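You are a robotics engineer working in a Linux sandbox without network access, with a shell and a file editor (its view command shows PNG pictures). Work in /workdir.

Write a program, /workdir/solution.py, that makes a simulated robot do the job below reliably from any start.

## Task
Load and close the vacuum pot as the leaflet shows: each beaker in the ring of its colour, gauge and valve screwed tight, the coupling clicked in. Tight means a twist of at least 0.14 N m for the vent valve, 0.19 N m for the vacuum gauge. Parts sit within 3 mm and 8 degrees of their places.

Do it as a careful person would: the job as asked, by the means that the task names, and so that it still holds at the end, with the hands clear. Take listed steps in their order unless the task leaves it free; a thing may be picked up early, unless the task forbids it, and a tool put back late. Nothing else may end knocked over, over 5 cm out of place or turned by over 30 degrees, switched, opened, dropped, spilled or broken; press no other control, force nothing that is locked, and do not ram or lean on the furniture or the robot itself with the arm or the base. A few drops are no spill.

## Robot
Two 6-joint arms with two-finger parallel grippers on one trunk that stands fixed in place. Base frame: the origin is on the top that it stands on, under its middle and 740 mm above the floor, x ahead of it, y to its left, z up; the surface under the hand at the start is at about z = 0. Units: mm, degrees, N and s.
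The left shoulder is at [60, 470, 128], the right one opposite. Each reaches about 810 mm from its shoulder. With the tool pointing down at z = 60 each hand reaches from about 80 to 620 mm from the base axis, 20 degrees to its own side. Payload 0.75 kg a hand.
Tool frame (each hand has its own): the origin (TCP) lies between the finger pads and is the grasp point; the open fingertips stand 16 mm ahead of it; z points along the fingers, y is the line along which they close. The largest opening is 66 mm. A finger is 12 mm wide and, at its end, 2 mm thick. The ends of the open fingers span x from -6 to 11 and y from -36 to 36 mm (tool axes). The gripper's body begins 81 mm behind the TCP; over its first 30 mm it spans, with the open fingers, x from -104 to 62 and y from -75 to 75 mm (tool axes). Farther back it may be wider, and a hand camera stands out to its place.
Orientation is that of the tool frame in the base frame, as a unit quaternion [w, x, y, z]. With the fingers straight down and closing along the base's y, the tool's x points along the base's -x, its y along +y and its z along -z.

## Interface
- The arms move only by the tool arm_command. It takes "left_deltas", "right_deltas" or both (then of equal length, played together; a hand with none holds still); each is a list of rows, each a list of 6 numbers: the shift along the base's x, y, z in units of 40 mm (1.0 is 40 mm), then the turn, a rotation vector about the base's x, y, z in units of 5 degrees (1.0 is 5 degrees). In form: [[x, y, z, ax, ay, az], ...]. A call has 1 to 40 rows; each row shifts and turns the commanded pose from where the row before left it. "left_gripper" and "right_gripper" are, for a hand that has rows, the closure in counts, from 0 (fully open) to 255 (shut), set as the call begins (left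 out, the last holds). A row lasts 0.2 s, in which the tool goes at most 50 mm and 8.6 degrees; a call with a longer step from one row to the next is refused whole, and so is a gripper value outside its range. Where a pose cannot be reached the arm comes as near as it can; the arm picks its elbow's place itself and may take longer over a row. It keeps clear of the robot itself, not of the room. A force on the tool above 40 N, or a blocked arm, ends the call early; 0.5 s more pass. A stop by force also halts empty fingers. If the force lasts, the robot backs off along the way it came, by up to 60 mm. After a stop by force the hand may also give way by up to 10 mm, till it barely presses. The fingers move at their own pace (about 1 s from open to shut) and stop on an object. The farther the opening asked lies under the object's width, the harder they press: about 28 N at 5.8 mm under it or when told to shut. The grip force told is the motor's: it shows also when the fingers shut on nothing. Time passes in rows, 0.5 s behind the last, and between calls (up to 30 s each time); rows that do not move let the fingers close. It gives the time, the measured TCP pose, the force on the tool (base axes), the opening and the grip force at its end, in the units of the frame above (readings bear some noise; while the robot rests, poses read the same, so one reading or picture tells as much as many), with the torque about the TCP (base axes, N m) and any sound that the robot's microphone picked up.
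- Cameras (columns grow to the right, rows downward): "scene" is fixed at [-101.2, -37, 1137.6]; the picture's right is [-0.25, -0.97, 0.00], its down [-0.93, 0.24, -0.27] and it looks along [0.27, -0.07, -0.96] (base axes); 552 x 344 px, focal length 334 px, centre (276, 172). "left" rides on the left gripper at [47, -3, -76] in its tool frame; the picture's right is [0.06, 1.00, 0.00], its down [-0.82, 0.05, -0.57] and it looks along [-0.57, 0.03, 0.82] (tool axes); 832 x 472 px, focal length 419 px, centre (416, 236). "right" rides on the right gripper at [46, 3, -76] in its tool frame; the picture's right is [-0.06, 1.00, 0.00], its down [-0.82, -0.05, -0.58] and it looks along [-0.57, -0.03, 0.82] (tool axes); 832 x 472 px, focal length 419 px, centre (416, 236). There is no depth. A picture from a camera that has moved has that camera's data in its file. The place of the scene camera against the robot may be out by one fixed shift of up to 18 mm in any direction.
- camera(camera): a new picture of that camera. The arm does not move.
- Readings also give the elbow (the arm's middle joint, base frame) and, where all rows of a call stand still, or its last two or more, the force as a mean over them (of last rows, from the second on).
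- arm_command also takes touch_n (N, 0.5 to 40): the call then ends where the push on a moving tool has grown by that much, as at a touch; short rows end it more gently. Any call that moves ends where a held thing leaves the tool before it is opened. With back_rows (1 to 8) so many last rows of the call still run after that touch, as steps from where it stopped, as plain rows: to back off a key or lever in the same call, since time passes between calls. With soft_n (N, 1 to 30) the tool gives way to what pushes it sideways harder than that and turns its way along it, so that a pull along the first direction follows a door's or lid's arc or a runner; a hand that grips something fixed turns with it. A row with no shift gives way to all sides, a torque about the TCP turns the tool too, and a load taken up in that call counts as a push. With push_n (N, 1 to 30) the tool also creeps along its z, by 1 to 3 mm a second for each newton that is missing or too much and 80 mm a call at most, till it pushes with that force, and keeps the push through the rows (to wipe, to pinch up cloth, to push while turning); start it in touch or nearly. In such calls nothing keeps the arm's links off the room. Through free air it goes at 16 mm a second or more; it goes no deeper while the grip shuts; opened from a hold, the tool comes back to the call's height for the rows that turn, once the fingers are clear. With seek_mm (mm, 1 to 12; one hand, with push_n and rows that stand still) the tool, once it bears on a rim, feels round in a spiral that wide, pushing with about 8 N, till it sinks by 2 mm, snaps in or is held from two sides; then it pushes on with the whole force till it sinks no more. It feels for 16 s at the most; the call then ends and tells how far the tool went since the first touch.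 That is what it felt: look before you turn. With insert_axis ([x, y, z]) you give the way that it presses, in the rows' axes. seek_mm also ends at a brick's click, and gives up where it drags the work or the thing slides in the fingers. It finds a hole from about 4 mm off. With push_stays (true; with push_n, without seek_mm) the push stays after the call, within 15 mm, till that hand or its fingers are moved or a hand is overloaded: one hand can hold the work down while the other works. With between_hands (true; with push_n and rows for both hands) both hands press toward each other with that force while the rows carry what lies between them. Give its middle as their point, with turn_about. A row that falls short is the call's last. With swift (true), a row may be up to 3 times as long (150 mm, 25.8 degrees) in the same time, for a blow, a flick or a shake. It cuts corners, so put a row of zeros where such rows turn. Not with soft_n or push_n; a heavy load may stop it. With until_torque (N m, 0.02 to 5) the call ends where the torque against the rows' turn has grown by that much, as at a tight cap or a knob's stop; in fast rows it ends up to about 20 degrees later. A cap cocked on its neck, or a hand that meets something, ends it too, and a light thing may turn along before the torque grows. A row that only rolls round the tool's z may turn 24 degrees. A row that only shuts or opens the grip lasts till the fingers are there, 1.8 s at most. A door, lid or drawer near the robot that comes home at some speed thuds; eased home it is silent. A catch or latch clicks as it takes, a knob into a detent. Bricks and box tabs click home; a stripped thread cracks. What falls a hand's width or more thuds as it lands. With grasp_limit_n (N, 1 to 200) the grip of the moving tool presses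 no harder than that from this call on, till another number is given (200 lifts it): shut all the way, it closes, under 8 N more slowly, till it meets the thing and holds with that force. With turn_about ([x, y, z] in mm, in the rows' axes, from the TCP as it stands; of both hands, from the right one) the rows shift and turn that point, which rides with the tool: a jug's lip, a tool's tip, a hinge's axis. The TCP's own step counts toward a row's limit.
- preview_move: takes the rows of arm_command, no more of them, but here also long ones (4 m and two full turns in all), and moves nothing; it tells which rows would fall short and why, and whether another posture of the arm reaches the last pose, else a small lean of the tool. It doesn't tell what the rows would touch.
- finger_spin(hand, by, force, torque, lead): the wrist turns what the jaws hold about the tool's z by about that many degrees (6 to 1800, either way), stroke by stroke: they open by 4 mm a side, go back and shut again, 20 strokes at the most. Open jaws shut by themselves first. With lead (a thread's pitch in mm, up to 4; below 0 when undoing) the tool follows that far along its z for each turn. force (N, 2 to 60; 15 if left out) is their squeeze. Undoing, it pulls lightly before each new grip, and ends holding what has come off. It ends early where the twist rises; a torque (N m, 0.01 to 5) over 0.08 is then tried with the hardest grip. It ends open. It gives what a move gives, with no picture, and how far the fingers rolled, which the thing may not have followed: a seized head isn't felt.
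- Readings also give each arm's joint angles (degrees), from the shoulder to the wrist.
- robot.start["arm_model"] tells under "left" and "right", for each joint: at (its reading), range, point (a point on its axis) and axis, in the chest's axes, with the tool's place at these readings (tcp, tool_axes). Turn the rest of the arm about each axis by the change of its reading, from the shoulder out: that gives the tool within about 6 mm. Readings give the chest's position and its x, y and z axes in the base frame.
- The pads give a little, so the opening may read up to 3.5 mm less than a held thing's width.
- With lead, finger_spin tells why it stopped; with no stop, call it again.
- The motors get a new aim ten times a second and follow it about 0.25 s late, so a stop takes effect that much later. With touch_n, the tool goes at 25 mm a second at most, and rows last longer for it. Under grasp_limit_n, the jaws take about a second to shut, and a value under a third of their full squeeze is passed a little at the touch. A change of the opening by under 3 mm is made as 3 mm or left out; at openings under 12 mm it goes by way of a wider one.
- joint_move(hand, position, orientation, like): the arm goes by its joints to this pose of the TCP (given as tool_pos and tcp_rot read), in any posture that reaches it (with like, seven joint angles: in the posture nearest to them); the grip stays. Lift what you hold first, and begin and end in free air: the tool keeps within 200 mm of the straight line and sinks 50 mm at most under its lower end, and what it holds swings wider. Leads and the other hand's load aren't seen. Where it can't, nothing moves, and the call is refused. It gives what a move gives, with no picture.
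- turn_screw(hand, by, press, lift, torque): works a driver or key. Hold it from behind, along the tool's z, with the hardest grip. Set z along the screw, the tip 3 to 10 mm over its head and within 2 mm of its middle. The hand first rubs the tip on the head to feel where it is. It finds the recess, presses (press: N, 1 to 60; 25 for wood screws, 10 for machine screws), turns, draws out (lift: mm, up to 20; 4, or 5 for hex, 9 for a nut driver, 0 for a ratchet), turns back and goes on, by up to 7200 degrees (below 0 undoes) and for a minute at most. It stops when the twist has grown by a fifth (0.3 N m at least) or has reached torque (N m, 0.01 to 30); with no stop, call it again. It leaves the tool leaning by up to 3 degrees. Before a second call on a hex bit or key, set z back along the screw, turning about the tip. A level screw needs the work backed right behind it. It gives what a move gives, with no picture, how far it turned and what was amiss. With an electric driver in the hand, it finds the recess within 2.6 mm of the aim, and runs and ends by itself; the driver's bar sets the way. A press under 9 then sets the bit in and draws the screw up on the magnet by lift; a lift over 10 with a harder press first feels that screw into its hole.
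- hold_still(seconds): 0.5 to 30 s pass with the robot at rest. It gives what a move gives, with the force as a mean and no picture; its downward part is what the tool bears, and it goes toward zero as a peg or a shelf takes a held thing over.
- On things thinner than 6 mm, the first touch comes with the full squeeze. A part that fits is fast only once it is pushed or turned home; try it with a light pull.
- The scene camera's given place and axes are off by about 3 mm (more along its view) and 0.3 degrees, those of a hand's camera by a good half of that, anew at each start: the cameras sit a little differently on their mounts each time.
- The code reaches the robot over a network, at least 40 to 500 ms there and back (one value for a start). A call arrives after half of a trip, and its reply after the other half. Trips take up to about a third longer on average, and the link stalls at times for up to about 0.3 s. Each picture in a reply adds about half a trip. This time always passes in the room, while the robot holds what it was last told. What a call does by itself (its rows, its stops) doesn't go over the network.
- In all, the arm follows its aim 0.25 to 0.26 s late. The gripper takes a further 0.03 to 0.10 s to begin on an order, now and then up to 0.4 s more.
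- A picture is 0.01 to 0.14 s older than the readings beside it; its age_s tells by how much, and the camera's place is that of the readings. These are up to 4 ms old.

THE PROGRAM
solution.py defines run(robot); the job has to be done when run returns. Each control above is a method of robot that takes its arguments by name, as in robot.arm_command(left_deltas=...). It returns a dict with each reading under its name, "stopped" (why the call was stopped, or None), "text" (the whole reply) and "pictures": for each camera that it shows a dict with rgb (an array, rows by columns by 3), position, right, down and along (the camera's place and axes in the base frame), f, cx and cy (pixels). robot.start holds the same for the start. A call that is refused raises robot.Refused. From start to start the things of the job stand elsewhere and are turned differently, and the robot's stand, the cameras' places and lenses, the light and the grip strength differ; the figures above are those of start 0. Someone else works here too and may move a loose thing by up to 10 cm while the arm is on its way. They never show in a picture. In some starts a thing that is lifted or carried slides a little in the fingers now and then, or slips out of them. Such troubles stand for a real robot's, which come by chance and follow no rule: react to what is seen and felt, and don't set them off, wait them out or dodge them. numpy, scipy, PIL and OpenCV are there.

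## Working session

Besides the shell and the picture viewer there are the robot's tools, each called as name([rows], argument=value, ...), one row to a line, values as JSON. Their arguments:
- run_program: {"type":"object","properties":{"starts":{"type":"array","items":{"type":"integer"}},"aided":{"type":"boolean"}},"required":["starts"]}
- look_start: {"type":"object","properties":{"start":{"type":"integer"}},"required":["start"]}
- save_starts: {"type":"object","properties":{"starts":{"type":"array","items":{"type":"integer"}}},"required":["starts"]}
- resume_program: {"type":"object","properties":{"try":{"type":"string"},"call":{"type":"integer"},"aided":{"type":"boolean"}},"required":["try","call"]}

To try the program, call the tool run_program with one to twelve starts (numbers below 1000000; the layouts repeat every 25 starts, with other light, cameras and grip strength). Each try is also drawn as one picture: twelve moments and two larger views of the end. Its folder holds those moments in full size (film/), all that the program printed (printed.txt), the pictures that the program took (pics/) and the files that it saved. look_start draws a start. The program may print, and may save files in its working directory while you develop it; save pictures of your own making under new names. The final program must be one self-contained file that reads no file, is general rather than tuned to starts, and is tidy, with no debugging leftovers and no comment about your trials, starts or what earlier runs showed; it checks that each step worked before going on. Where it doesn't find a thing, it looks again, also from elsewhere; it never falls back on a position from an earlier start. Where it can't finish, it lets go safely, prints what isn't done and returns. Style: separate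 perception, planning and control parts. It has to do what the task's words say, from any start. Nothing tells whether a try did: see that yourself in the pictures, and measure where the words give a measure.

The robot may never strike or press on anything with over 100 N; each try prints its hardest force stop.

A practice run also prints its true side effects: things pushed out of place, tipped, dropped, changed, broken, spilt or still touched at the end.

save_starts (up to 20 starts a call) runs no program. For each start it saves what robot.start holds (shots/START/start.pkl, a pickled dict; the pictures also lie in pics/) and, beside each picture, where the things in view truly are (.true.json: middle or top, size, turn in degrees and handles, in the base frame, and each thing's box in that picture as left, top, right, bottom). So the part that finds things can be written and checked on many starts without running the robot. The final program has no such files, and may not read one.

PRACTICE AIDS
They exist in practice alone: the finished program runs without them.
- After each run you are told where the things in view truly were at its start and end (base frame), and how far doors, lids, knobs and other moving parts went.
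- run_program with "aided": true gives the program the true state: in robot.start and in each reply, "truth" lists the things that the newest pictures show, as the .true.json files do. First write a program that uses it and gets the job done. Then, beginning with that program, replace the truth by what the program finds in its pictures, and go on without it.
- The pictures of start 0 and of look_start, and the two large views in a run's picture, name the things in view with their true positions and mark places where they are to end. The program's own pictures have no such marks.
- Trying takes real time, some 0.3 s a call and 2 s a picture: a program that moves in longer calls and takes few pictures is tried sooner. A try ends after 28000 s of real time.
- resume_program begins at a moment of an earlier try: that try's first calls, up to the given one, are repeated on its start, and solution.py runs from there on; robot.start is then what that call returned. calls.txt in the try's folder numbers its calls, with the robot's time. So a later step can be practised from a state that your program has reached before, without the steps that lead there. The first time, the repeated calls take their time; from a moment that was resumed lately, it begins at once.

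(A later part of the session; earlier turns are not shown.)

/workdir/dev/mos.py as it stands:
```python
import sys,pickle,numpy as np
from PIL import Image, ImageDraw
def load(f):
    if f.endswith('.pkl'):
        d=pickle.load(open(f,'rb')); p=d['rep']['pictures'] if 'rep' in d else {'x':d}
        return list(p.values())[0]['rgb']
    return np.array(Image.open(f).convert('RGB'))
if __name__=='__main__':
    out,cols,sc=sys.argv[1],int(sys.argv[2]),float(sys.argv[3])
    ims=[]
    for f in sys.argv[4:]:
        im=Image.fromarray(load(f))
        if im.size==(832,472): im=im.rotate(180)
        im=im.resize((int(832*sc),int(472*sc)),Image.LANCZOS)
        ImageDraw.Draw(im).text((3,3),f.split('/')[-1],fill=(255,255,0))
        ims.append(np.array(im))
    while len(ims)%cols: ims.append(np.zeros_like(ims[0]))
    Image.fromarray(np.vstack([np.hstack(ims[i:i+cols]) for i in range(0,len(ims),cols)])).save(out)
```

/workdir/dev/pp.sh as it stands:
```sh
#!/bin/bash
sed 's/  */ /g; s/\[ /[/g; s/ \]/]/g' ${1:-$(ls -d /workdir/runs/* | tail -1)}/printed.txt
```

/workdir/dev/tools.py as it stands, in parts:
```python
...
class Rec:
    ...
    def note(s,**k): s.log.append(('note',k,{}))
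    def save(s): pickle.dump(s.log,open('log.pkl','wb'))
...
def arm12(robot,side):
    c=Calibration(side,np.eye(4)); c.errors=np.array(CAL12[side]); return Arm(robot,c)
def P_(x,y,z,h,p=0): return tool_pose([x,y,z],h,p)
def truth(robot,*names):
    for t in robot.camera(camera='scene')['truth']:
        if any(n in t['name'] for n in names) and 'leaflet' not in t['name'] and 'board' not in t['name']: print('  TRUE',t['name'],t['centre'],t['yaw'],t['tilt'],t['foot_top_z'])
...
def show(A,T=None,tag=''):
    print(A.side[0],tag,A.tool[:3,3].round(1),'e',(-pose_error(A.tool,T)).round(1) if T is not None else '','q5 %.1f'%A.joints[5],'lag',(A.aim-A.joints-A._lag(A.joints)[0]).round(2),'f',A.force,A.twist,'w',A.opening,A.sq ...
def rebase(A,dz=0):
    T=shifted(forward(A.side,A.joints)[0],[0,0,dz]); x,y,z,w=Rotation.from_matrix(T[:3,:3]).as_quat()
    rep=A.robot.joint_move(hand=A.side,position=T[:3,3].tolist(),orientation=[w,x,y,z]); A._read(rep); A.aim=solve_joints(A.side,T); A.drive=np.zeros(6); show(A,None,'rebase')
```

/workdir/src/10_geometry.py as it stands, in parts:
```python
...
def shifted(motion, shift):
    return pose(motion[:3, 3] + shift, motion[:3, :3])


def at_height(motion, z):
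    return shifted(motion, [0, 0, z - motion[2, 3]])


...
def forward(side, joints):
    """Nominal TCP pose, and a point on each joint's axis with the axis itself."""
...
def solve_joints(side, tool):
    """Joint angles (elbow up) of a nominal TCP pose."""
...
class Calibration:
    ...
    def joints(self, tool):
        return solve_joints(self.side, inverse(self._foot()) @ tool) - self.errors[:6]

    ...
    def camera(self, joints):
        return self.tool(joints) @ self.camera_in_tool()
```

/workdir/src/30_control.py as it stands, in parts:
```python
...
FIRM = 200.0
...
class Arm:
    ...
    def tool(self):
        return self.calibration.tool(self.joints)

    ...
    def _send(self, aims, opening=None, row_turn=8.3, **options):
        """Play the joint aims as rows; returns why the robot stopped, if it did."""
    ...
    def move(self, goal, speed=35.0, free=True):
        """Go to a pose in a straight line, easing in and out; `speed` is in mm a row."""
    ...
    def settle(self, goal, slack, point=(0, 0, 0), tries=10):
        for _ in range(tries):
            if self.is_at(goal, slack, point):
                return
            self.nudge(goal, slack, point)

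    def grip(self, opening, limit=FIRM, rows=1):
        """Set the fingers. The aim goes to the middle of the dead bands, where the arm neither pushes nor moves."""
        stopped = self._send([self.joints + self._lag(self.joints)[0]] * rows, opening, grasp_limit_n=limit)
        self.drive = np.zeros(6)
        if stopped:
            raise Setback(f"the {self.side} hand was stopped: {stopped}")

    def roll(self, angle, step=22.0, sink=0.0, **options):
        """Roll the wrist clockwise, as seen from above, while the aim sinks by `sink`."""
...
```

View /workdir/pics/v.png

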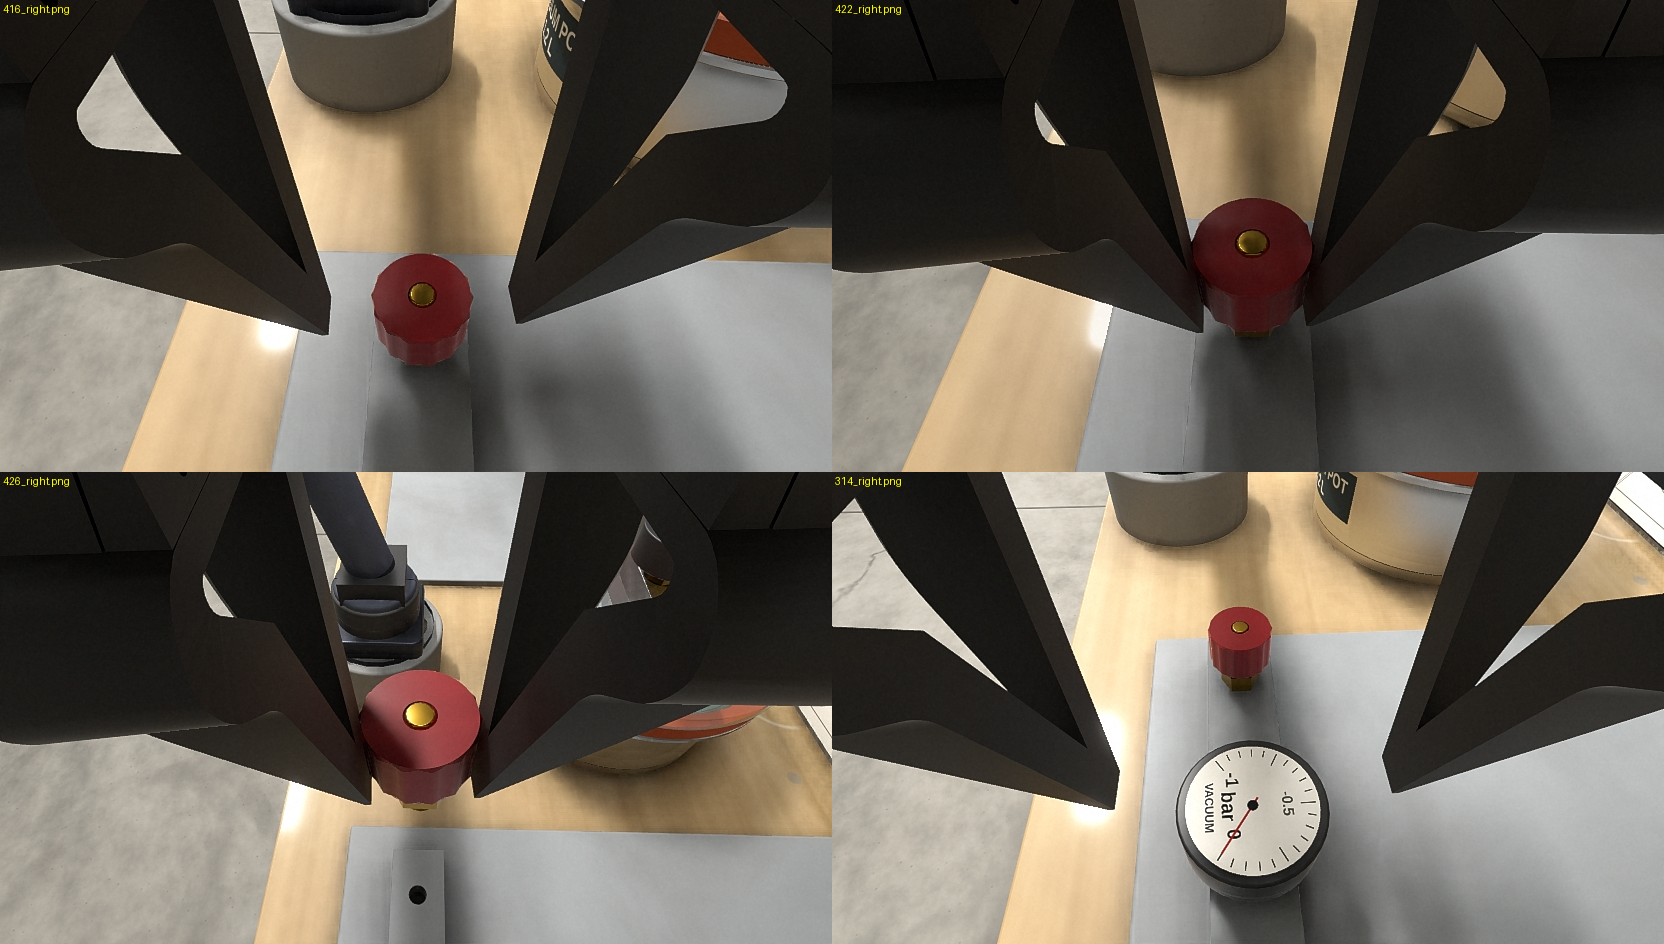

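```bash
cd /workdir; cat > dev/e14.py <<'E'
def run(robot):
    robot=Rec(robot); L=arm12(robot,'left'); R=arm12(robot,'right')
    def both(n): robot.note(target=n); robot.camera(camera='left'); robot.camera(camera='right')
    try:
        rebase(R,3); tip=(0,0,38)
        for x,y in ((183.4,39.8),(183.9,39.3),(183.0,40.4),(183.9,40.3)):
            T=P_(x,y,153,76+150); R.move(T); R.settle(T,(.35,1.5,.8,5),tip); show(R,T,'hover'); truth(robot,'valve'); both('valve')
            for z in (149,145.5):
                T=at_height(T,z); R.move(T,free=False); show(R,T,'  d')
            truth(robot,'valve'); both('valve')
            if R.tool[2,3]<147.8: break
        else: return
        tot=0
        for k in range(7):
            if k:
                T=P_(182.1,39,147-1.25*k,76+150); R.move(T); R.settle(T,(.6,2.5,1,8)); show(R,T,'back')
            R.grip(0,11,3); R.move(shifted(R.tool,[0,0,-3]),free=False); show(R,T,'press')
            q=R.joints[5]; st=R.roll(300,sink=1.25,until_torque=.08); tot+=R.joints[5]-q; show(R,T,'roll %d'%tot); truth(robot,'valve','lid')
            if st: break
            R.grip(36); 
            if k==0: both('valve')
        R.grip(0,FIRM,2); R.move(shifted(R.tool,[0,0,-3]),free=False); show(R,T,'press')
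        for i in range(12):
            R.roll(.7); show(R,None,'tight')
            if R.twist>.3: break
        truth(robot,'valve','lid'); R.grip(40); R.move(at_height(R.tool,200)); both('valve')
        R.move(P_(35,-340,200,90)); robot.note(target='coupling')
        for T in (P_(35,-340,100,90),P_(35,-380,70,90,30),P_(35,-380,50,90,45)):
            R.move(T); robot.camera(camera='right')
    finally: robot.save()
E
cat src/10_geometry.py src/30_control.py dev/tools.py dev/e14.py > solution.py
```

```text
(no output)
```

resume_program(try="018_start12", call=379, aided=true)

```text
start 12: the program crashed; ended at 672 s after 81 calls; force stops 0; side effects: none; picture: runs/020_start12/film.png
truly, at the start (base frame, mm): vacuum pot middle [180.0, -20.0, 37.0], turned -90.0 degrees; beaker carrier middle [72.0, 187.0, 37.0], turned -90.0 degrees; red resin beaker middle [236.0, -311.0, 34.0], turned -90.0 degrees; red resin beaker middle [236.0, -239.0, 34.0], turned -90.0 degrees; grey resin beaker middle [164.0, -239.0, 34.0], turned -90.0 degrees; white resin beaker middle [164.0, -311.0, 34.0], turned -90.0 degrees; sealing ring middle [200.0, -275.0, 14.0], turned -90.0 degrees; acrylic lid middle [210.0, 305.0, 30.0], turned -90.0 degrees; vacuum gauge middle [35.0, -265.0, 36.0], turned -90.0 degrees; vent valve middle [35.0, -190.0, 36.0], turned -90.0 degrees; hose coupling middle [35.0, -340.0, 37.0], turned -90.0 degrees; beaker board middle [150.0, -275.0, 13.0], turned -90.0 degrees; vacuum lid board middle [150.0, 255.0, 4.0], turned -90.0 degrees
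truly, at the end (base frame, mm): vacuum pot middle [180.0, -20.0, 37.0], turned -90.0 degrees; beaker carrier middle [180.0, -20.0, 37.0], turned -90.0 degrees; red resin beaker middle [151.0, -52.0, 38.0], turned -180.0 degrees; red resin beaker middle [210.0, 11.0, 38.0], turned -89.0 degrees; grey resin beaker middle [211.0, -51.0, 38.0], turned 92.0 degrees; white resin beaker middle [149.0, 11.0, 38.0], turned 0.0 degrees; sealing ring middle [180.0, -21.0, 75.0], turned -85.0 degrees; acrylic lid middle [180.0, -21.0, 90.0], turned -93.0 degrees; vacuum gauge middle [180.0, -21.0, 123.0], turned 44.0 degrees; vent valve middle [183.0, 39.0, 123.0], turned 47.0 degrees; hose coupling middle [35.0, -341.0, 37.0], turned -90.0 degrees; vacuum lid board middle [150.0, 255.0, 4.0], turned -90.0 degrees; beaker board middle [150.0, -276.0, 13.0], turned -90.0 degrees; vacuum pot leaflet middle [430.0, -40.0, 133.0], turned -89.0 degrees
.  -2.2  1.4 -1.1 96.1] q5 114.9 lag [0.   1.53 0.38 0.   0.   0.  ] f [1.2 5.6 1.2] -0.16 w 21.8 8.7 639.2 ['stopped in row 13 (right hand): the torque grew by the amount asked; the commanded pose is now the measured one']
  TRUE acrylic lid [180.0, -21.0, 91.0] -93.0 0 [68.0, 113.0]
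  TRUE vent valve [183.0, 38.0, 124.0] 48.0 0 [103.0, 145.0]
r press [175.4  44.5 139.1] e [-6.7  5.5 -2.9  1.5 -1.1 96.5] q5 114.6 lag [-0.08 -0.    0.77 -0.05 -0.52  0.3 ] f [ 4.6 24.2  3. ] -0.12 w 21.4 31.8 641.7 
r tight [175.4  44.5 139. ] e  q5 114.7 lag [-0.08  0.04  0.66 -0.06 -0.4   0.88] f [1.3 9.2 0.4] 0.05 w 21.4 32.4 642.6 
r tight [175.4  44.5 139.1] e  q5 115.1 lag [-0.09  0.04  0.67 -0.02 -0.41  1.2 ] f [ 4.2 16.6 -1. ] 0.14 w 21.4 31.1 643.6 
r tight [175.3  44.6 139.2] e  q5 115.8 lag [-0.1   0.06  0.68 -0.03 -0.41  1.18] f [ 4.  16.8 -0.1] 0.18 w 21.2 30.9 644.5 
r tight [175.3  44.7 139.4] e  q5 116.6 lag [-0.07  0.11  0.6  -0.12 -0.28  1.08] f [ 3.4 18.  -0.1] 0.12 w 21.2 31.0 645.5 
r tight [175.3  44.7 139.5] e  q5 116.9 lag [-0.08  0.14  0.58 -0.11 -0.26  1.49] f [ 4.5 18.9  0.1] 0.11 w 21.1 30.7 646.4 
r tight [175.3  44.8 139.6] e  q5 117.5 lag [-0.08  0.16  0.56 -0.11 -0.21  1.59] f [ 4.7 19.6  0. ] 0.16 w 21.1 30.6 647.4 
r tight [175.5  44.8 139.6] e  q5 118.1 lag [-0.13  0.2   0.49  0.07 -0.12  1.7 ] f [ 6.2 27.2  1.9] 0.27 w 20.9 29.8 648.3 
r tight [175.4  44.9 139.6] e  q5 118.5 lag [-0.14  0.32  0.29  0.08  0.1   1.98] f [ 2.4 12.5  0.8] 0.28 w 20.7 30.1 649.4 
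r tight [175.5  44.9 140.1] e  q5 119.3 lag [-0.14  0.33  0.36  0.09  0.02  1.9 ] f [-0.6 -3.2 -4.1] 0.27 w 20.7 29.5 650.3 
r tight [175.6  44.8 140.6] e  q5 119.8 lag [-0.13  0.33  0.45  0.09 -0.08  2.1 ] f [-0.8 -1.9 -2. ] 0.32 w 20.7 29.5 651.2 
  TRUE acrylic lid [180.0, -22.0, 91.0] -93.0 1 [68.0, 114.0]
  TRUE vent valve [183.0, 38.0, 125.0] 47.0 1 [104.0, 146.0]
Traceback (most recent call last):
  File "solution.py", line 413, in run
    R.move(T); robot.camera(camera='right')
    ~~~~~~^^^
  File "solution.py", line 314, in move
    self._follow(path, free)
    ~~~~~~~~~~~~^^^^^^^^^^^^
  File "solution.py", line 299, in _follow
    raise Setback(f"the {self.side} arm did not get where it was sent")
<run_path>.Setback: the right arm did not get where it was sent
```

```bash
cd /workdir; dev/pp.sh | head -90; ls runs/020_start12/pics/*_{left,right}.png; cat runs/020_start12/calls.txt | tail -85 | tr '\n' ';'
```

```text
r rebase [182. 37.6 152.8] e q5 -149.6 lag [-0. 1.13 -0.23 -0.01 0.11 0.01] f [-4.8 -16.3 -5.5] -0.03 w 24.5 33.8 520.2 
r hover [183.5 40.1 153.8] e [0.1 0.3 0.8 -0. -0. 0.1] q5 -149.6 lag [-0.13 -0.31 -0.32 0.29 0.05 0.07] f [-1.6 -3.5 -4.3] 0.01 w 24.5 33.1 525.0 
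r d [183. 40.1 146.5] e [-0.4 0.3 -2.5 -0.1 0.1 -0.1] q5 -149.4 lag [-0.13 -0.72 0.2 0.2 0.03 0.05] f [5.2 20.3 3.1] 0.1 w 24.5 32.8 527.0 
r d [183.1 40.4 145.8] e [-0.3 0.6 0.3 -0. 0.1 -0.1] q5 -149.4 lag [-0.14 -1.12 0.69 -0.11 -0.3 -0.34] f [5.1 23.8 5.5] -0.02 w 24.5 33.0 527.9 
 TRUE vent valve [182.0, 39.0, 129.0] 40.0 0 [108.0, 150.0]
r press [183.5 40.9 144.6] e [0.1 1.1 -0.9 0.4 -0. 0.1] q5 -149.7 lag [0.04 0.29 0.54 -0.02 -0.15 0.27] f [4.4 18.3 11.4] -0.01 w 24.8 11.4 531.2 
r roll 299 [182.1 41. 141.9] e [-1.3 1.2 -3.6 0.3 -0.2 61.1] q5 149.5 lag [-0.13 0.32 0.21 0.01 0.12 1.09] f [0.9 8.4 1.8] 0.06 w 24.7 10.6 537.2 
 TRUE acrylic lid [180.0, -21.0, 90.0] -93.0 0 [68.0, 112.0]
 TRUE vent valve [183.0, 39.0, 128.0] 97.0 0 [107.0, 149.0]
r back [182. 39. 147.7] e [-0.1 0. 1.9 0.2 0. -0.2] q5 -149.3 lag [0.06 1.07 -0.41 -0.16 0.18 0.3] f [-4.8 -18.6 -6.] -0.03 w 35.7 0.1 555.9 
r press [183. 39.2 148.7] e [0.9 0.2 3. 0.5 -0.1 -0.3] q5 -149.3 lag [0.07 0.21 0.66 0.09 -0.43 -0.02] f [5.2 18.6 11.6] -0.01 w 25.2 9.2 558.1 
r roll 598 [182.4 39.5 147.6] e [0.3 0.5 1.8 0.7 -0.6 60.6] q5 149.9 lag [0.02 0.47 0.23 0.05 0.04 0.78] f [-4.4 -17.6 -2.8] 0.05 w 24.8 8.8 564.2 
 TRUE acrylic lid [180.0, -21.0, 90.0] -93.0 0 [68.0, 112.0]
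 TRUE vent valve [183.0, 39.0, 127.0] 155.0 0 [106.0, 148.0]
r back [181.8 38.9 144.7] e [-0.3 -0.1 0.2 -0.1 0.1 0.1] q5 -149.5 lag [0.16 0.85 0.58 0.26 0.02 -0.28] f [0. -2.9 1.] -0.06 w 35.9 0.1 580.1 
r press [182.3 38.6 142.6] e [0.2 -0.4 -1.9 0.1 0. 0.3] q5 -149.8 lag [0.05 0.2 0.24 0.02 -0.04 0.26] f [5.1 18.4 10.1] 0.01 w 24.8 8.4 582.4 
r roll 897 [182.9 38.5 141.3] e [0.8 -0.5 -3.2 0.1 -0.2 61.1] q5 149.4 lag [0.1 0.29 0.07 0.08 0.17 1.09] f [1. 5.1 1.6] -0.01 w 24.7 9.4 588.4 
 TRUE acrylic lid [180.0, -21.0, 90.0] -93.0 0 [68.0, 112.0]
 TRUE vent valve [183.0, 39.0, 125.0] -148.0 0 [104.0, 146.0]
r back [182. 38.7 142.9] e [-0.1 -0.3 -0.4 -0. 0. -0.3] q5 -149.2 lag [0.14 1.12 -0.9 -0.2 0.3 -0.01] f [-4.1 -17.1 -5.7] 0.03 w 35.7 0.1 608.1 
r press [182.8 38.8 142.3] e [0.7 -0.2 -1. 0.3 -0.2 -0.3] q5 -149.2 lag [0.04 0.27 0.42 0.13 -0.19 0.02] f [1.2 5.8 4.7] -0.03 w 24.7 8.7 610.4 
r roll 1196 [182.9 38.7 141.] e [0.8 -0.3 -2.3 0.4 -0.4 60.6] q5 149.9 lag [0.07 0.47 0.06 0.05 0.15 0.92] f [5.1 15.2 9.3] 0.06 w 24.7 9.1 616.4 
 TRUE acrylic lid [180.0, -21.0, 90.0] -93.0 0 [68.0, 112.0]
 TRUE vent valve [183.0, 39.0, 124.0] -87.0 0 [103.0, 145.0]
r back [182.2 39.1 141.1] e [0.1 0.1 -0.9 -0.2 0. 0.2] q5 -149.7 lag [0.11 0.91 -0.21 0.31 0.28 0.06] f [2.7 8.8 5.] -0.02 w 35.7 0.1 632.8 
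r press [182.7 39. 139.6] e [0.6 -0. -2.4 0.4 -0.1 0.3] q5 -149.8 lag [0.06 0.58 -0.2 -0.03 0.38 0.1] f [0.6 8. 4.1] -0.02 w 24.7 8.9 635.1 
r roll 1461 [176.3 44. 139.8] e [-5.8 5. -2.2 1.4 -1.1 96.1] q5 114.9 lag [0. 1.53 0.38 0. 0. 0.] f [1.2 5.6 1.2] -0.16 w 21.8 8.7 639.2 ['stopped in row 13 (right hand): the torque grew by the amount asked; the commanded pose is now the measured one']
 TRUE acrylic lid [180.0, -21.0, 91.0] -93.0 0 [68.0, 113.0]
 TRUE vent valve [183.0, 38.0, 124.0] 48.0 0 [103.0, 145.0]
r press [175.4 44.5 139.1] e [-6.7 5.5 -2.9 1.5 -1.1 96.5] q5 114.6 lag [-0.08 -0. 0.77 -0.05 -0.52 0.3] f [4.6 24.2 3.] -0.12 w 21.4 31.8 641.7 
r tight [175.4 44.5 139.] e q5 114.7 lag [-0.08 0.04 0.66 -0.06 -0.4 0.88] f [1.3 9.2 0.4] 0.05 w 21.4 32.4 642.6 
r tight [175.4 44.5 139.1] e q5 115.1 lag [-0.09 0.04 0.67 -0.02 -0.41 1.2] f [4.2 16.6 -1.] 0.14 w 21.4 31.1 643.6 
r tight [175.3 44.6 139.2] e q5 115.8 lag [-0.1 0.06 0.68 -0.03 -0.41 1.18] f [4. 16.8 -0.1] 0.18 w 21.2 30.9 644.5 
r tight [175.3 44.7 139.4] e q5 116.6 lag [-0.07 0.11 0.6 -0.12 -0.28 1.08] f [3.4 18. -0.1] 0.12 w 21.2 31.0 645.5 
r tight [175.3 44.7 139.5] e q5 116.9 lag [-0.08 0.14 0.58 -0.11 -0.26 1.49] f [4.5 18.9 0.1] 0.11 w 21.1 30.7 646.4 
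r tight [175.3 44.8 139.6] e q5 117.5 lag [-0.08 0.16 0.56 -0.11 -0.21 1.59] f [4.7 19.6 0.] 0.16 w 21.1 30.6 647.4 
r tight [175.5 44.8 139.6] e q5 118.1 lag [-0.13 0.2 0.49 0.07 -0.12 1.7] f [6.2 27.2 1.9] 0.27 w 20.9 29.8 648.3 
r tight [175.4 44.9 139.6] e q5 118.5 lag [-0.14 0.32 0.29 0.08 0.1 1.98] f [2.4 12.5 0.8] 0.28 w 20.7 30.1 649.4 
r tight [175.5 44.9 140.1] e q5 119.3 lag [-0.14 0.33 0.36 0.09 0.02 1.9] f [-0.6 -3.2 -4.1] 0.27 w 20.7 29.5 650.3 
r tight [175.6 44.8 140.6] e q5 119.8 lag [-0.13 0.33 0.45 0.09 -0.08 2.1] f [-0.8 -1.9 -2.] 0.32 w 20.7 29.5 651.2 
 TRUE acrylic lid [180.0, -22.0, 91.0] -93.0 1 [68.0, 114.0]
 TRUE vent valve [183.0, 38.0, 125.0] 47.0 1 [104.0, 146.0]
Traceback (most recent call last):
 File "solution.py", line 413, in run
 R.move(T); robot.camera(camera='right')
 ~~~~~~^^^
 File "solution.py", line 314, in move
 self._follow(path, free)
 ~~~~~~~~~~~~^^^^^^^^^^^^
 File "solution.py", line 299, in _follow
 raise Setback(f"the {self.side} arm did not get where it was sent")
<run_path>.Setback: the right arm did not get where it was sent
runs/020_start12/pics/440_left.png
runs/020_start12/pics/441_right.png
runs/020_start12/pics/445_left.png
runs/020_start12/pics/446_right.png
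runs/020_start12/pics/452_left.png
runs/020_start12/pics/453_right.png
runs/020_start12/pics/507_left.png
runs/020_start12/pics/508_right.png
runs/020_start12/pics/511_right.png
376 509.7 s camera;377 511.3 s arm_command;378 517.9 s arm_command;379 519.2 s arm_command;380 520.2 s joint_move;381 521.2 s arm_command;382 522.1 s arm_command;383 523.0 s arm_command;384 524.0 s arm_command;385 525.0 s arm_command;386 525.2 s camera;387 525.6 s camera;388 525.9 s camera;389 527.0 s arm_command;390 527.9 s arm_command;391 528.1 s camera;392 528.5 s camera;393 528.8 s camera;394 530.3 s arm_command;395 531.2 s arm_command;396 537.2 s arm_command;397 537.4 s camera;398 539.0 s arm_command;399 539.3 s camera;400 539.6 s camera;401 548.5 s arm_command;402 552.8 s arm_command;403 553.8 s arm_command;404 554.7 s arm_command;405 555.9 s arm_command;406 557.2 s arm_command;407 558.1 s arm_command;408 564.2 s arm_command;409 564.4 s camera;410 566.0 s arm_command;411 574.8 s arm_command;412 579.1 s arm_command;413 580.1 s arm_command;414 581.5 s arm_command;415 582.4 s arm_command;416 588.4 s arm_command;417 588.6 s camera;418 590.2 s arm_command;419 599.1 s arm_command;420 603.4 s arm_command;421 604.3 s arm_command;422 605.3 s arm_command;423 606.2 s arm_command;424 607.2 s arm_command;425 608.1 s arm_command;426 609.5 s arm_command;427 610.4 s arm_command;428 616.4 s arm_command;429 616.6 s camera;430 617.7 s arm_command;431 626.5 s arm_command;432 630.8 s arm_command;433 631.9 s arm_command;434 632.8 s arm_command;435 634.2 s arm_command;436 635.1 s arm_command;437 639.2 s arm_command;438 639.5 s camera;439 640.7 s arm_command;440 641.7 s arm_command;441 642.6 s arm_command;442 643.6 s arm_command;443 644.5 s arm_command;444 645.5 s arm_command;445 646.4 s arm_command;446 647.4 s arm_command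;447 648.3 s arm_command;448 649.4 s arm_command;449 650.3 s arm_command;450 651.2 s arm_command;451 651.5 s camera;452 653.0 s arm_command;453 654.4 s arm_command;454 654.6 s camera;455 654.9 s camera;456 661.6 s arm_command;457 663.4 s arm_command;458 663.6 s camera;459 670.5 s arm_command;460 671.5 s arm_command;
```

```bash
cd /workdir
python dev/mos.py pics/v.png 2 1 runs/020_start12/pics/{446_right,507_left,508_right,511_right}.png
```

```text
(no output)
```

View /workdir/pics/v.png

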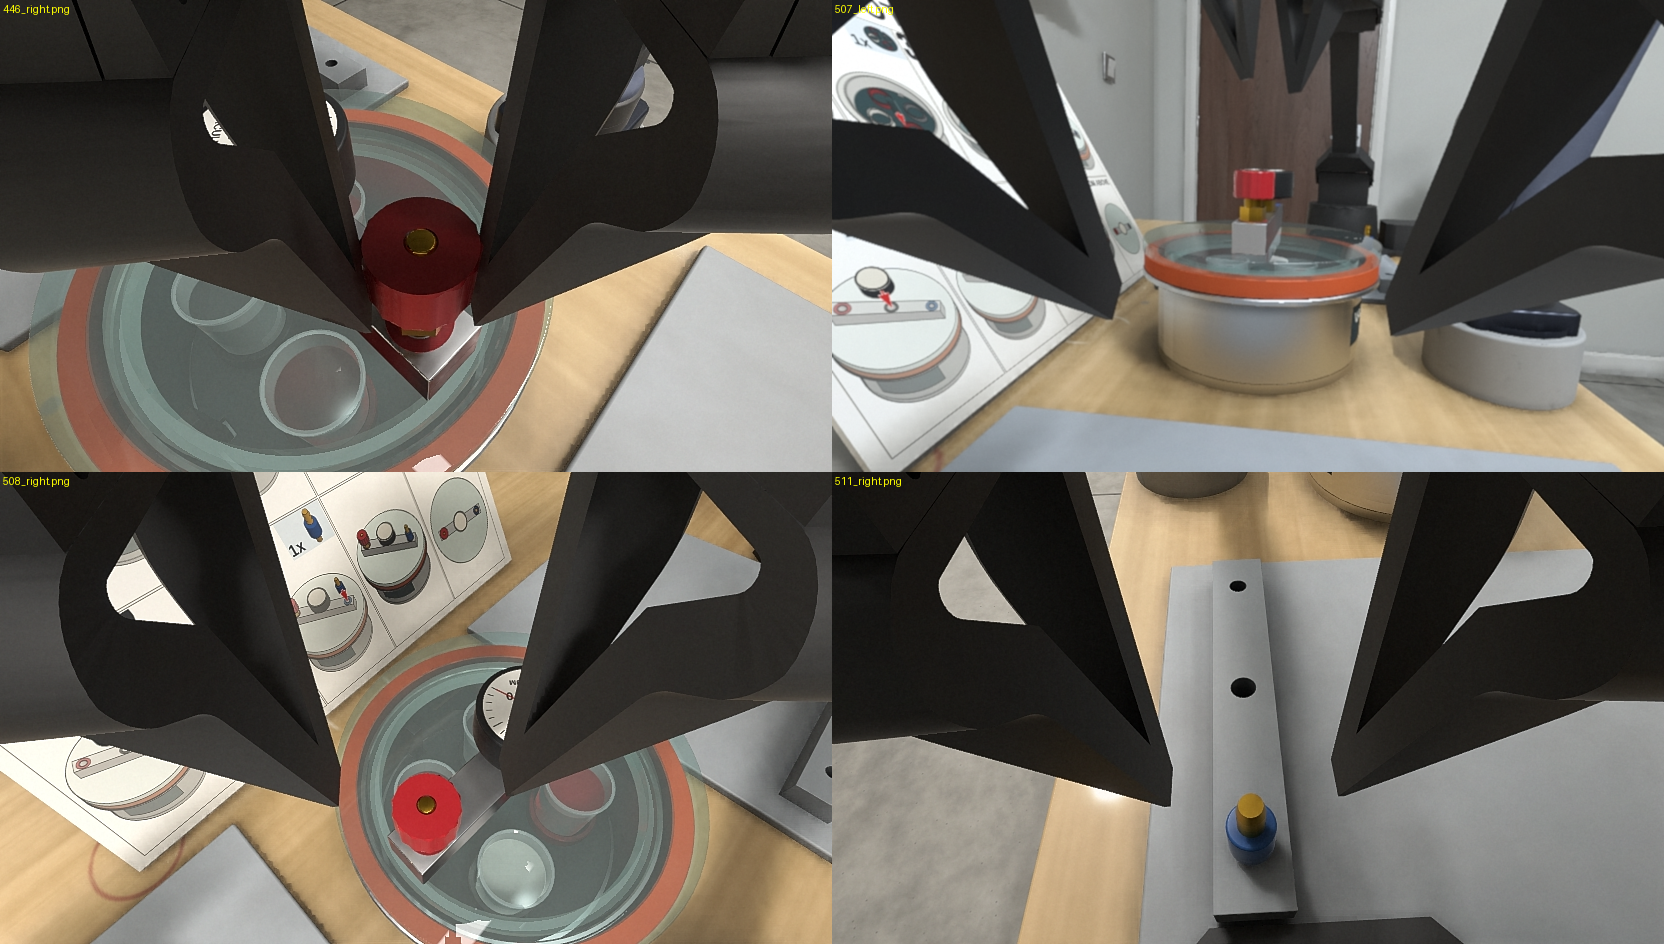

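```bash
cd /workdir; cat > dev/e15.py <<'E'
def run(robot):
    robot=Rec(robot); L=arm12(robot,'left'); R=arm12(robot,'right')
    def both(n): robot.note(target=n); robot.camera(camera='left'); robot.camera(camera='right')
    try:
        rebase(R,0); T=P_(182.6,39,141,76+150); R.settle(T,(.6,2.5,1,8)); R.grip(0,11,3); R.move(shifted(R.tool,[0,0,-3]),free=False); show(R,T,'press')
        q=R.joints[5]; R.roll(180,sink=.75); show(R,T,'fast'); truth(robot,'valve','lid')
        st=R.roll(100,step=1.5,sink=.4,until_torque=.06); show(R,T,'slow %d'%(R.joints[5]-q)); truth(robot,'valve','lid')
        R.grip(0,FIRM,2); R.move(shifted(R.tool,[0,0,-3]),free=False); show(R,T,'press')
        for i in range(16):
            R.roll(.7); show(R,None,'tight')
            if i%4==3: truth(robot,'valve','lid')
            if R.twist>.7: break
        truth(robot,'valve','lid'); R.grip(40); R.move(at_height(R.tool,200)); both('valve')
        R.move(P_(35,-341,200,90)); robot.note(target='coupling')
        T=P_(35,-341,75,90); R.move(T); R.settle(T,(.8,3,1,5)); robot.camera(camera='right'); T=at_height(T,44); R.move(T,10); R.settle(T,(.5,1.5,.7,5)); show(R,T)
        R.grip(0,FIRM,3); show(R,T); robot.camera(camera='right'); R.move(at_height(T,70),6); show(R,at_height(T,70)); R.move(at_height(T,200)); truth(robot,'coupling'); robot.camera(camera='right')
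        L.move(P_(170,220,180,-87,45)); L.move(P_(300,120,200,-120,45)); tip=(0,0,33)
        R.move(P_(177,-81,200,90))
        for x,y in ((177,-81),(178,-81),(176,-81),(177,-80),(177,-82)):
            T=P_(x,y,151,90); R.move(T); R.settle(T,(.35,1.5,.8,5),tip); show(R,T,'hover'); truth(robot,'coupling','lid'); both('coupling')
            for z in (146,142):
                T=at_height(T,z); R.move(T,free=False); show(R,T,'  d')
            if R.tool[2,3]<143.5: break
        else: return
        for i in range(14):
            R._send([solve_joints('right',shifted(forward('right',R.aim)[0],[0,0,-2]))]); show(R,None,'push')
            if i%3==2: truth(robot,'coupling','lid')
            if R.force[2]>30: break
        both('coupling'); R.grip(30); R.move(at_height(T,200)); truth(robot,'coupling','lid'); both('coupling')
    finally: robot.save()
E
cat src/10_geometry.py src/30_control.py dev/tools.py dev/e15.py > solution.py
```

```text
(no output)
```

resume_program(try="020_start12", call=434, aided=true)

```text
start 12: the program crashed; ended at 692 s after 43 calls; force stops 0; side effects: none; picture: runs/021_start12/film.png
truly, at the start (base frame, mm): vacuum pot middle [180.0, -20.0, 37.0], turned -90.0 degrees; beaker carrier middle [72.0, 187.0, 37.0], turned -90.0 degrees; red resin beaker middle [236.0, -311.0, 34.0], turned -90.0 degrees; red resin beaker middle [236.0, -239.0, 34.0], turned -90.0 degrees; grey resin beaker middle [164.0, -239.0, 34.0], turned -90.0 degrees; white resin beaker middle [164.0, -311.0, 34.0], turned -90.0 degrees; sealing ring middle [200.0, -275.0, 14.0], turned -90.0 degrees; acrylic lid middle [210.0, 305.0, 30.0], turned -90.0 degrees; vacuum gauge middle [35.0, -265.0, 36.0], turned -90.0 degrees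; vent valve middle [35.0, -190.0, 36.0], turned -90.0 degrees; hose coupling middle [35.0, -340.0, 37.0], turned -90.0 degrees; beaker board middle [150.0, -275.0, 13.0], turned -90.0 degrees; vacuum lid board middle [150.0, 255.0, 4.0], turned -90.0 degrees
truly, at the end (base frame, mm): vacuum pot middle [180.0, -20.0, 37.0], turned -90.0 degrees; beaker carrier middle [180.0, -20.0, 37.0], turned -90.0 degrees; red resin beaker middle [151.0, -52.0, 38.0], turned -180.0 degrees; red resin beaker middle [210.0, 11.0, 38.0], turned -89.0 degrees; grey resin beaker middle [211.0, -51.0, 38.0], turned 92.0 degrees; white resin beaker middle [149.0, 11.0, 38.0], turned 0.0 degrees; sealing ring middle [180.0, -21.0, 75.0], turned -85.0 degrees; acrylic lid middle [180.0, -21.0, 90.0], turned -93.0 degrees; vacuum gauge middle [180.0, -21.0, 123.0], turned 44.0 degrees; vent valve middle [184.0, 39.0, 123.0], turned 51.0 degrees; hose coupling middle [35.0, -341.0, 37.0], turned -90.0 degrees; vacuum lid board middle [150.0, 255.0, 4.0], turned -90.0 degrees; beaker board middle [150.0, -276.0, 13.0], turned -90.0 degrees; vacuum pot leaflet middle [430.0, -40.0, 133.0], turned -89.0 degrees
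ight [177.6  41.9 141.1] e  q5 103.4 lag [ 0.03  0.13  0.71  0.18 -0.31  1.3 ] f [-0.1 -6.  -9.8] 0.2 w 22.8 31.8 669.9 
r tight [177.6  42.  141.3] e  q5 104.1 lag [-0.01  0.14  0.73  0.28 -0.31  1.32] f [-0.3 -0.5 -6.6] 0.24 w 22.8 31.9 670.8 
  TRUE acrylic lid [181.0, -21.0, 91.0] -94.0 0 [68.0, 113.0]
  TRUE vent valve [185.0, 39.0, 124.0] 52.0 0 [103.0, 145.0]
r tight [177.7  42.2 141.4] e  q5 104.8 lag [-0.01  0.13  0.76  0.28 -0.28  1.31] f [ 4.8 18.1  0.2] 0.27 w 22.8 32.0 672.1 
r tight [177.6  42.2 141.4] e  q5 105.5 lag [-0.02  0.15  0.73  0.28 -0.27  1.31] f [ 4.2 14.4 -1.3] 0.28 w 22.8 31.9 673.1 
r tight [177.6  42.5 141.6] e  q5 106.5 lag [-0.03  0.18  0.72  0.28 -0.16  1.03] f [ 4.  17.3  0.4] 0.1 w 22.4 31.0 674.1 
r tight [177.5  42.4 141.5] e  q5 106.9 lag [-0.03  0.2   0.67  0.27 -0.15  1.3 ] f [ 4.9 17.1  0.3] 0.18 w 22.4 30.9 675.1 
  TRUE acrylic lid [181.0, -21.0, 91.0] -93.0 0 [68.0, 114.0]
  TRUE vent valve [184.0, 38.0, 124.0] 51.0 1 [103.0, 146.0]
r tight [177.   42.5 141.7] e  q5 108.2 lag [-0.06  0.25  0.63  0.21 -0.1   0.73] f [ 4.4 16.6 -0.1] 0.07 w 22.1 30.2 676.4 
r tight [176.7  42.6 141.8] e  q5 108.8 lag [-0.09  0.25  0.63  0.19 -0.09  0.81] f [ 0.7  5.1 -4.5] 0.07 w 21.9 28.7 677.4 
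r tight [176.6  42.6 142. ] e  q5 109.3 lag [-0.08  0.28  0.62  0.12 -0.08  0.99] f [ 1.3  4.7 -5.5] 0.09 w 21.9 29.0 678.3 
r tight [176.4  42.7 142.5] e  q5 110.1 lag [-0.12  0.32  0.64  0.18 -0.09  0.9 ] f [ 1.4  7.1 -3.8] 0.14 w 21.8 28.7 679.3 
  TRUE acrylic lid [180.0, -22.0, 91.0] -93.0 1 [68.0, 114.0]
  TRUE vent valve [184.0, 38.0, 125.0] 51.0 1 [104.0, 146.0]
  TRUE acrylic lid [180.0, -22.0, 91.0] -93.0 1 [68.0, 114.0]
  TRUE vent valve [184.0, 38.0, 125.0] 51.0 1 [104.0, 146.0]
Traceback (most recent call last):
  File "solution.py", line 399, in run
    T=P_(35,-341,75,90); R.move(T); R.settle(T,(.8,3,1,5)); robot.camera(camera='right'); T=at_height(T,44); R.move(T,10); R.settle(T,(.5,1.5,.7,5)); show(R,T)
                         ~~~~~~^^^
  File "solution.py", line 314, in move
    self._follow(path, free)
    ~~~~~~~~~~~~^^^^^^^^^^^^
  File "solution.py", line 299, in _follow
    raise Setback(f"the {self.side} arm did not get where it was sent")
<run_path>.Setback: the right arm did not get where it was sent
```

```bash
cd /workdir; dev/pp.sh | head -110; ls runs/021_start12/pics/*_{left,right}.png
```

```text
r rebase [182.1 39.2 137.3] e q5 -149.7 lag [-0.03 1.18 0.32 -0. -0. -0.01] f [-0.1 1.3 3.1] -0.02 w 35.7 0.2 633.8 
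r press [182.8 39.2 140.7] e [0.2 0.2 -0.3 0.8 -0.2 -0.] q5 -149.5 lag [0.04 0.57 -0.05 -0. 0.24 0.15] f [3.8 18.5 9.6] -0.03 w 24.7 8.7 641.8 
r fast [182.6 38.7 140.2] e [0. -0.3 -0.8 0.4 1. -179.1] q5 29.6 lag [0.02 0.52 0. 0.02 0.03 1.07] f [3.7 10.1 5.7] 0.04 w 24.7 9.2 644.3 
 TRUE acrylic lid [180.0, -21.0, 90.0] -93.0 0 [68.0, 112.0]
 TRUE vent valve [183.0, 39.0, 123.0] 93.0 0 [102.0, 144.0]
r slow 249 [176.6 41.4 141.1] e [-6. 2.4 0.1 1.1 -1.2 111.2] q5 99.8 lag [0. 1.59 0.39 0. 0. 0.] f [1.8 8.3 1.6] -0.06 w 23.3 8.6 660.3 ['stopped in row 8 (right hand): the torque grew by the amount asked; the commanded pose is now the measured one']
 TRUE acrylic lid [180.0, -21.0, 90.0] -93.0 0 [68.0, 113.0]
 TRUE vent valve [183.0, 38.0, 124.0] 55.0 0 [103.0, 145.0]
r press [176.1 41.7 140.4] e [-6.5 2.7 -0.6 1.2 -1.2 111.4] q5 99.6 lag [-0.02 -0. 0.81 -0.11 -0.59 0.21] f [4. 18.6 -0.3] 0.02 w 23.0 32.2 662.8 
r tight [176.1 41.7 140.5] e q5 99.7 lag [-0.02 0.01 0.81 -0.11 -0.58 0.8] f [0.8 3.2 -4.8] 0.06 w 23.0 32.2 663.7 
r tight [176.4 41.6 140.6] e q5 100.0 lag [-0.02 0.02 0.81 -0.01 -0.6 1.19] f [3. 10.5 -1.] 0.2 w 23.0 32.1 664.7 
r tight [176.7 41.7 140.7] e q5 100.7 lag [-0.03 0.06 0.75 0.06 -0.48 1.19] f [3.2 11.5 -2.1] 0.23 w 23.0 32.5 665.6 
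r tight [177.2 41.7 140.8] e q5 101.5 lag [0.01 0.1 0.71 0.11 -0.41 1.12] f [3. 11.1 -0.8] 0.2 w 23.0 32.5 666.6 
 TRUE acrylic lid [181.0, -21.0, 90.0] -93.0 0 [68.0, 113.0]
 TRUE vent valve [184.0, 39.0, 124.0] 54.0 0 [103.0, 145.0]
r tight [177.5 41.8 140.7] e q5 101.9 lag [0.01 0.11 0.68 0.21 -0.32 1.4] f [6.3 20.1 2.3] 0.2 w 23.0 31.9 668.0 
r tight [177.5 41.8 140.8] e q5 102.7 lag [0. 0.13 0.65 0.21 -0.28 1.3] f [-0.5 -5.9 -9.7] 0.22 w 22.8 31.8 668.9 
r tight [177.6 41.9 141.1] e q5 103.4 lag [0.03 0.13 0.71 0.18 -0.31 1.3] f [-0.1 -6. -9.8] 0.2 w 22.8 31.8 669.9 
r tight [177.6 42. 141.3] e q5 104.1 lag [-0.01 0.14 0.73 0.28 -0.31 1.32] f [-0.3 -0.5 -6.6] 0.24 w 22.8 31.9 670.8 
 TRUE acrylic lid [181.0, -21.0, 91.0] -94.0 0 [68.0, 113.0]
 TRUE vent valve [185.0, 39.0, 124.0] 52.0 0 [103.0, 145.0]
r tight [177.7 42.2 141.4] e q5 104.8 lag [-0.01 0.13 0.76 0.28 -0.28 1.31] f [4.8 18.1 0.2] 0.27 w 22.8 32.0 672.1 
r tight [177.6 42.2 141.4] e q5 105.5 lag [-0.02 0.15 0.73 0.28 -0.27 1.31] f [4.2 14.4 -1.3] 0.28 w 22.8 31.9 673.1 
r tight [177.6 42.5 141.6] e q5 106.5 lag [-0.03 0.18 0.72 0.28 -0.16 1.03] f [4. 17.3 0.4] 0.1 w 22.4 31.0 674.1 
r tight [177.5 42.4 141.5] e q5 106.9 lag [-0.03 0.2 0.67 0.27 -0.15 1.3] f [4.9 17.1 0.3] 0.18 w 22.4 30.9 675.1 
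 TRUE acrylic lid [181.0, -21.0, 91.0] -93.0 0 [68.0, 114.0]
 TRUE vent valve [184.0, 38.0, 124.0] 51.0 1 [103.0, 146.0]
r tight [177. 42.5 141.7] e q5 108.2 lag [-0.06 0.25 0.63 0.21 -0.1 0.73] f [4.4 16.6 -0.1] 0.07 w 22.1 30.2 676.4 
r tight [176.7 42.6 141.8] e q5 108.8 lag [-0.09 0.25 0.63 0.19 -0.09 0.81] f [0.7 5.1 -4.5] 0.07 w 21.9 28.7 677.4 
r tight [176.6 42.6 142.] e q5 109.3 lag [-0.08 0.28 0.62 0.12 -0.08 0.99] f [1.3 4.7 -5.5] 0.09 w 21.9 29.0 678.3 
r tight [176.4 42.7 142.5] e q5 110.1 lag [-0.12 0.32 0.64 0.18 -0.09 0.9] f [1.4 7.1 -3.8] 0.14 w 21.8 28.7 679.3 
 TRUE acrylic lid [180.0, -22.0, 91.0] -93.0 1 [68.0, 114.0]
 TRUE vent valve [184.0, 38.0, 125.0] 51.0 1 [104.0, 146.0]
 TRUE acrylic lid [180.0, -22.0, 91.0] -93.0 1 [68.0, 114.0]
 TRUE vent valve [184.0, 38.0, 125.0] 51.0 1 [104.0, 146.0]
Traceback (most recent call last):
 File "solution.py", line 399, in run
 T=P_(35,-341,75,90); R.move(T); R.settle(T,(.8,3,1,5)); robot.camera(camera='right'); T=at_height(T,44); R.move(T,10); R.settle(T,(.5,1.5,.7,5)); show(R,T)
 ~~~~~~^^^
 File "solution.py", line 314, in move
 self._follow(path, free)
 ~~~~~~~~~~~~^^^^^^^^^^^^
 File "solution.py", line 299, in _follow
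 raise Setback(f"the {self.side} arm did not get where it was sent")
<run_path>.Setback: the right arm did not get where it was sent
runs/021_start12/pics/532_left.png
runs/021_start12/pics/533_right.png
```

```bash
cd /workdir; python - <<'E'
import pickle
for r in ('020','021'):
    log=pickle.load(open(f'runs/{r}_start12/log.pkl','rb'))
    for n,k,rep in log[-3:]:
        print(n,len(k.get('right_deltas',[]))); print('\n'.join(l for l in rep.get('text','').split('\n') if not l.startswith('left')))
E
python -c "
import pickle
d=pickle.load(open('/workdir/shots/12/start.pkl','rb')); print(d['arm_model']['right'])"
```

```text
camera 0
taken
arm_command 40
clock: 670.5
right_tool_pos: [39.1, -369.8, 102.9]
right_tcp_rot: [-0.012, 0.37, 0.923, -0.108]
right_ft_force: [-0.8, -3.8, 1.4]
right_ft_torque: [0.04, -0.11, 0.08]
right_gripper_width: 39.8
right_finger_force: 0.1
right_joint angles: [90.2, -39.5, 0.0, 148.8, 6.0, 81.7, 132.3]
right_elbow: [59.9, -614.8, 397.0]
right hand out of reach, approached as far as the arm can: row 30 (row 30: the arm would meet the robot's body; short by 0.0 mm and 5.0 degrees)
right joints allow a turn about the tool's z of: [0.0, -70.0]
chest position: [0.1, -0.1, 128.0]
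chest axes: [[1.0, 0.0, 0.0], [0.0, 1.0, 0.0], [0.0, 0.0, 1.0]]
arm_command 33
clock: 671.5
right_tool_pos: [39.1, -369.7, 102.9]
right_tcp_rot: [-0.012, 0.37, 0.923, -0.108]
right_ft_force: [-0.4, -2.8, 0.7]
right_ft_torque: [0.04, -0.11, 0.06]
right_gripper_width: 39.8
right_finger_force: 0.0
right_joint angles: [90.2, -39.5, 0.0, 148.8, 6.0, 81.7, 132.3]
right_elbow: [59.9, -614.8, 397.0]
right hand out of reach, approached as far as the arm can: row 1 (row 1: the arm would meet the robot's body; short by 1.0 mm and 6.0 degrees)
right joints allow a turn about the tool's z of: [0.0, -70.0]
chest position: [0.1, -0.1, 128.0]
chest axes: [[1.0, 0.0, 0.0], [0.0, 1.0, 0.0], [0.0, 0.0, 1.0]]
arm_command 26
clock: 689.6
right_tool_pos: [38.6, -348.4, 212.0]
right_tcp_rot: [-0.024, -0.704, 0.709, 0.004]
right_ft_force: [1.1, 7.7, 4.0]
right_ft_torque: [0.39, 0.05, 0.0]
right_gripper_width: 39.8
right_finger_force: 0.0
right_joint angles: [96.0, -45.2, 0.0, 129.5, 2.5, 97.0, 6.7]
right_elbow: [77.9, -640.0, 381.9]
right joints allow a turn about the tool's z of: [160.0, -180.0]
chest position: [0.1, -0.1, 128.0]
chest axes: [[1.0, 0.0, 0.0], [0.0, 1.0, 0.0], [0.0, 0.0, 1.0]]
note 0

arm_command 6
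clock: 691.6
right_tool_pos: [39.2, -350.2, 97.5]
right_tcp_rot: [-0.023, -0.7, 0.713, 0.004]
right_ft_force: [0.9, -1.5, 7.1]
right_ft_torque: [-0.37, -0.12, -0.01]
right_gripper_width: 39.8
right_finger_force: 0.0
right_joint angles: [95.9, -42.6, 0.0, 150.5, 2.5, 73.5, 6.2]
right_elbow: [76.1, -628.1, 389.0]
right hand out of reach, approached as far as the arm can: row 6 (row 6: the arm would meet the robot's body; short by 10.0 mm and 0.0 degrees)
right joints allow a turn about the tool's z of: [0.0, 0.0]
chest position: [0.1, -0.1, 128.0]
chest axes: [[1.0, 0.0, 0.0], [0.0, 1.0, 0.0], [0.0, 0.0, 1.0]]
{'at': [18.35, -22.56, 0.0, 95.01, -0.04, 107.99, 18.31], 'range': [[-175.0, 175.0], [-104.0, 70.0], [0.0, 0.0], [2.0, 178.0], [-175.0, 175.0], [-105.0, 126.0], [-175.0, 175.0]], 'point': [[60.0, -470.0, -48.0], [60.0, -470.0, 0.0], [60.0, -470.0, 0.0], [2.9, -488.9, 299.9], [183.9, -428.9, 360.2], [274.4, -398.9, 390.4], [273.7, -399.2, 285.7]], 'axis': [[0.0, 0.0, 1.0], [-0.3147, 0.9492, 0.0], [0.0, 0.0, 0.0], [-0.3147, 0.9492, 0.0], [0.905, 0.3001, 0.3016], [-0.3146, 0.9492, -0.0006], [-0.0071, -0.003, -1.0]], 'slides': [False, False, False, False, False, False, False], 'tcp': [273.1, -399.5, 190.7], 'tool_axes': [[-1.0, 0.0004, 0.0063], [0.0004, 1.0, -0.003], [-0.0063, -0.003, -1.0]]}
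```

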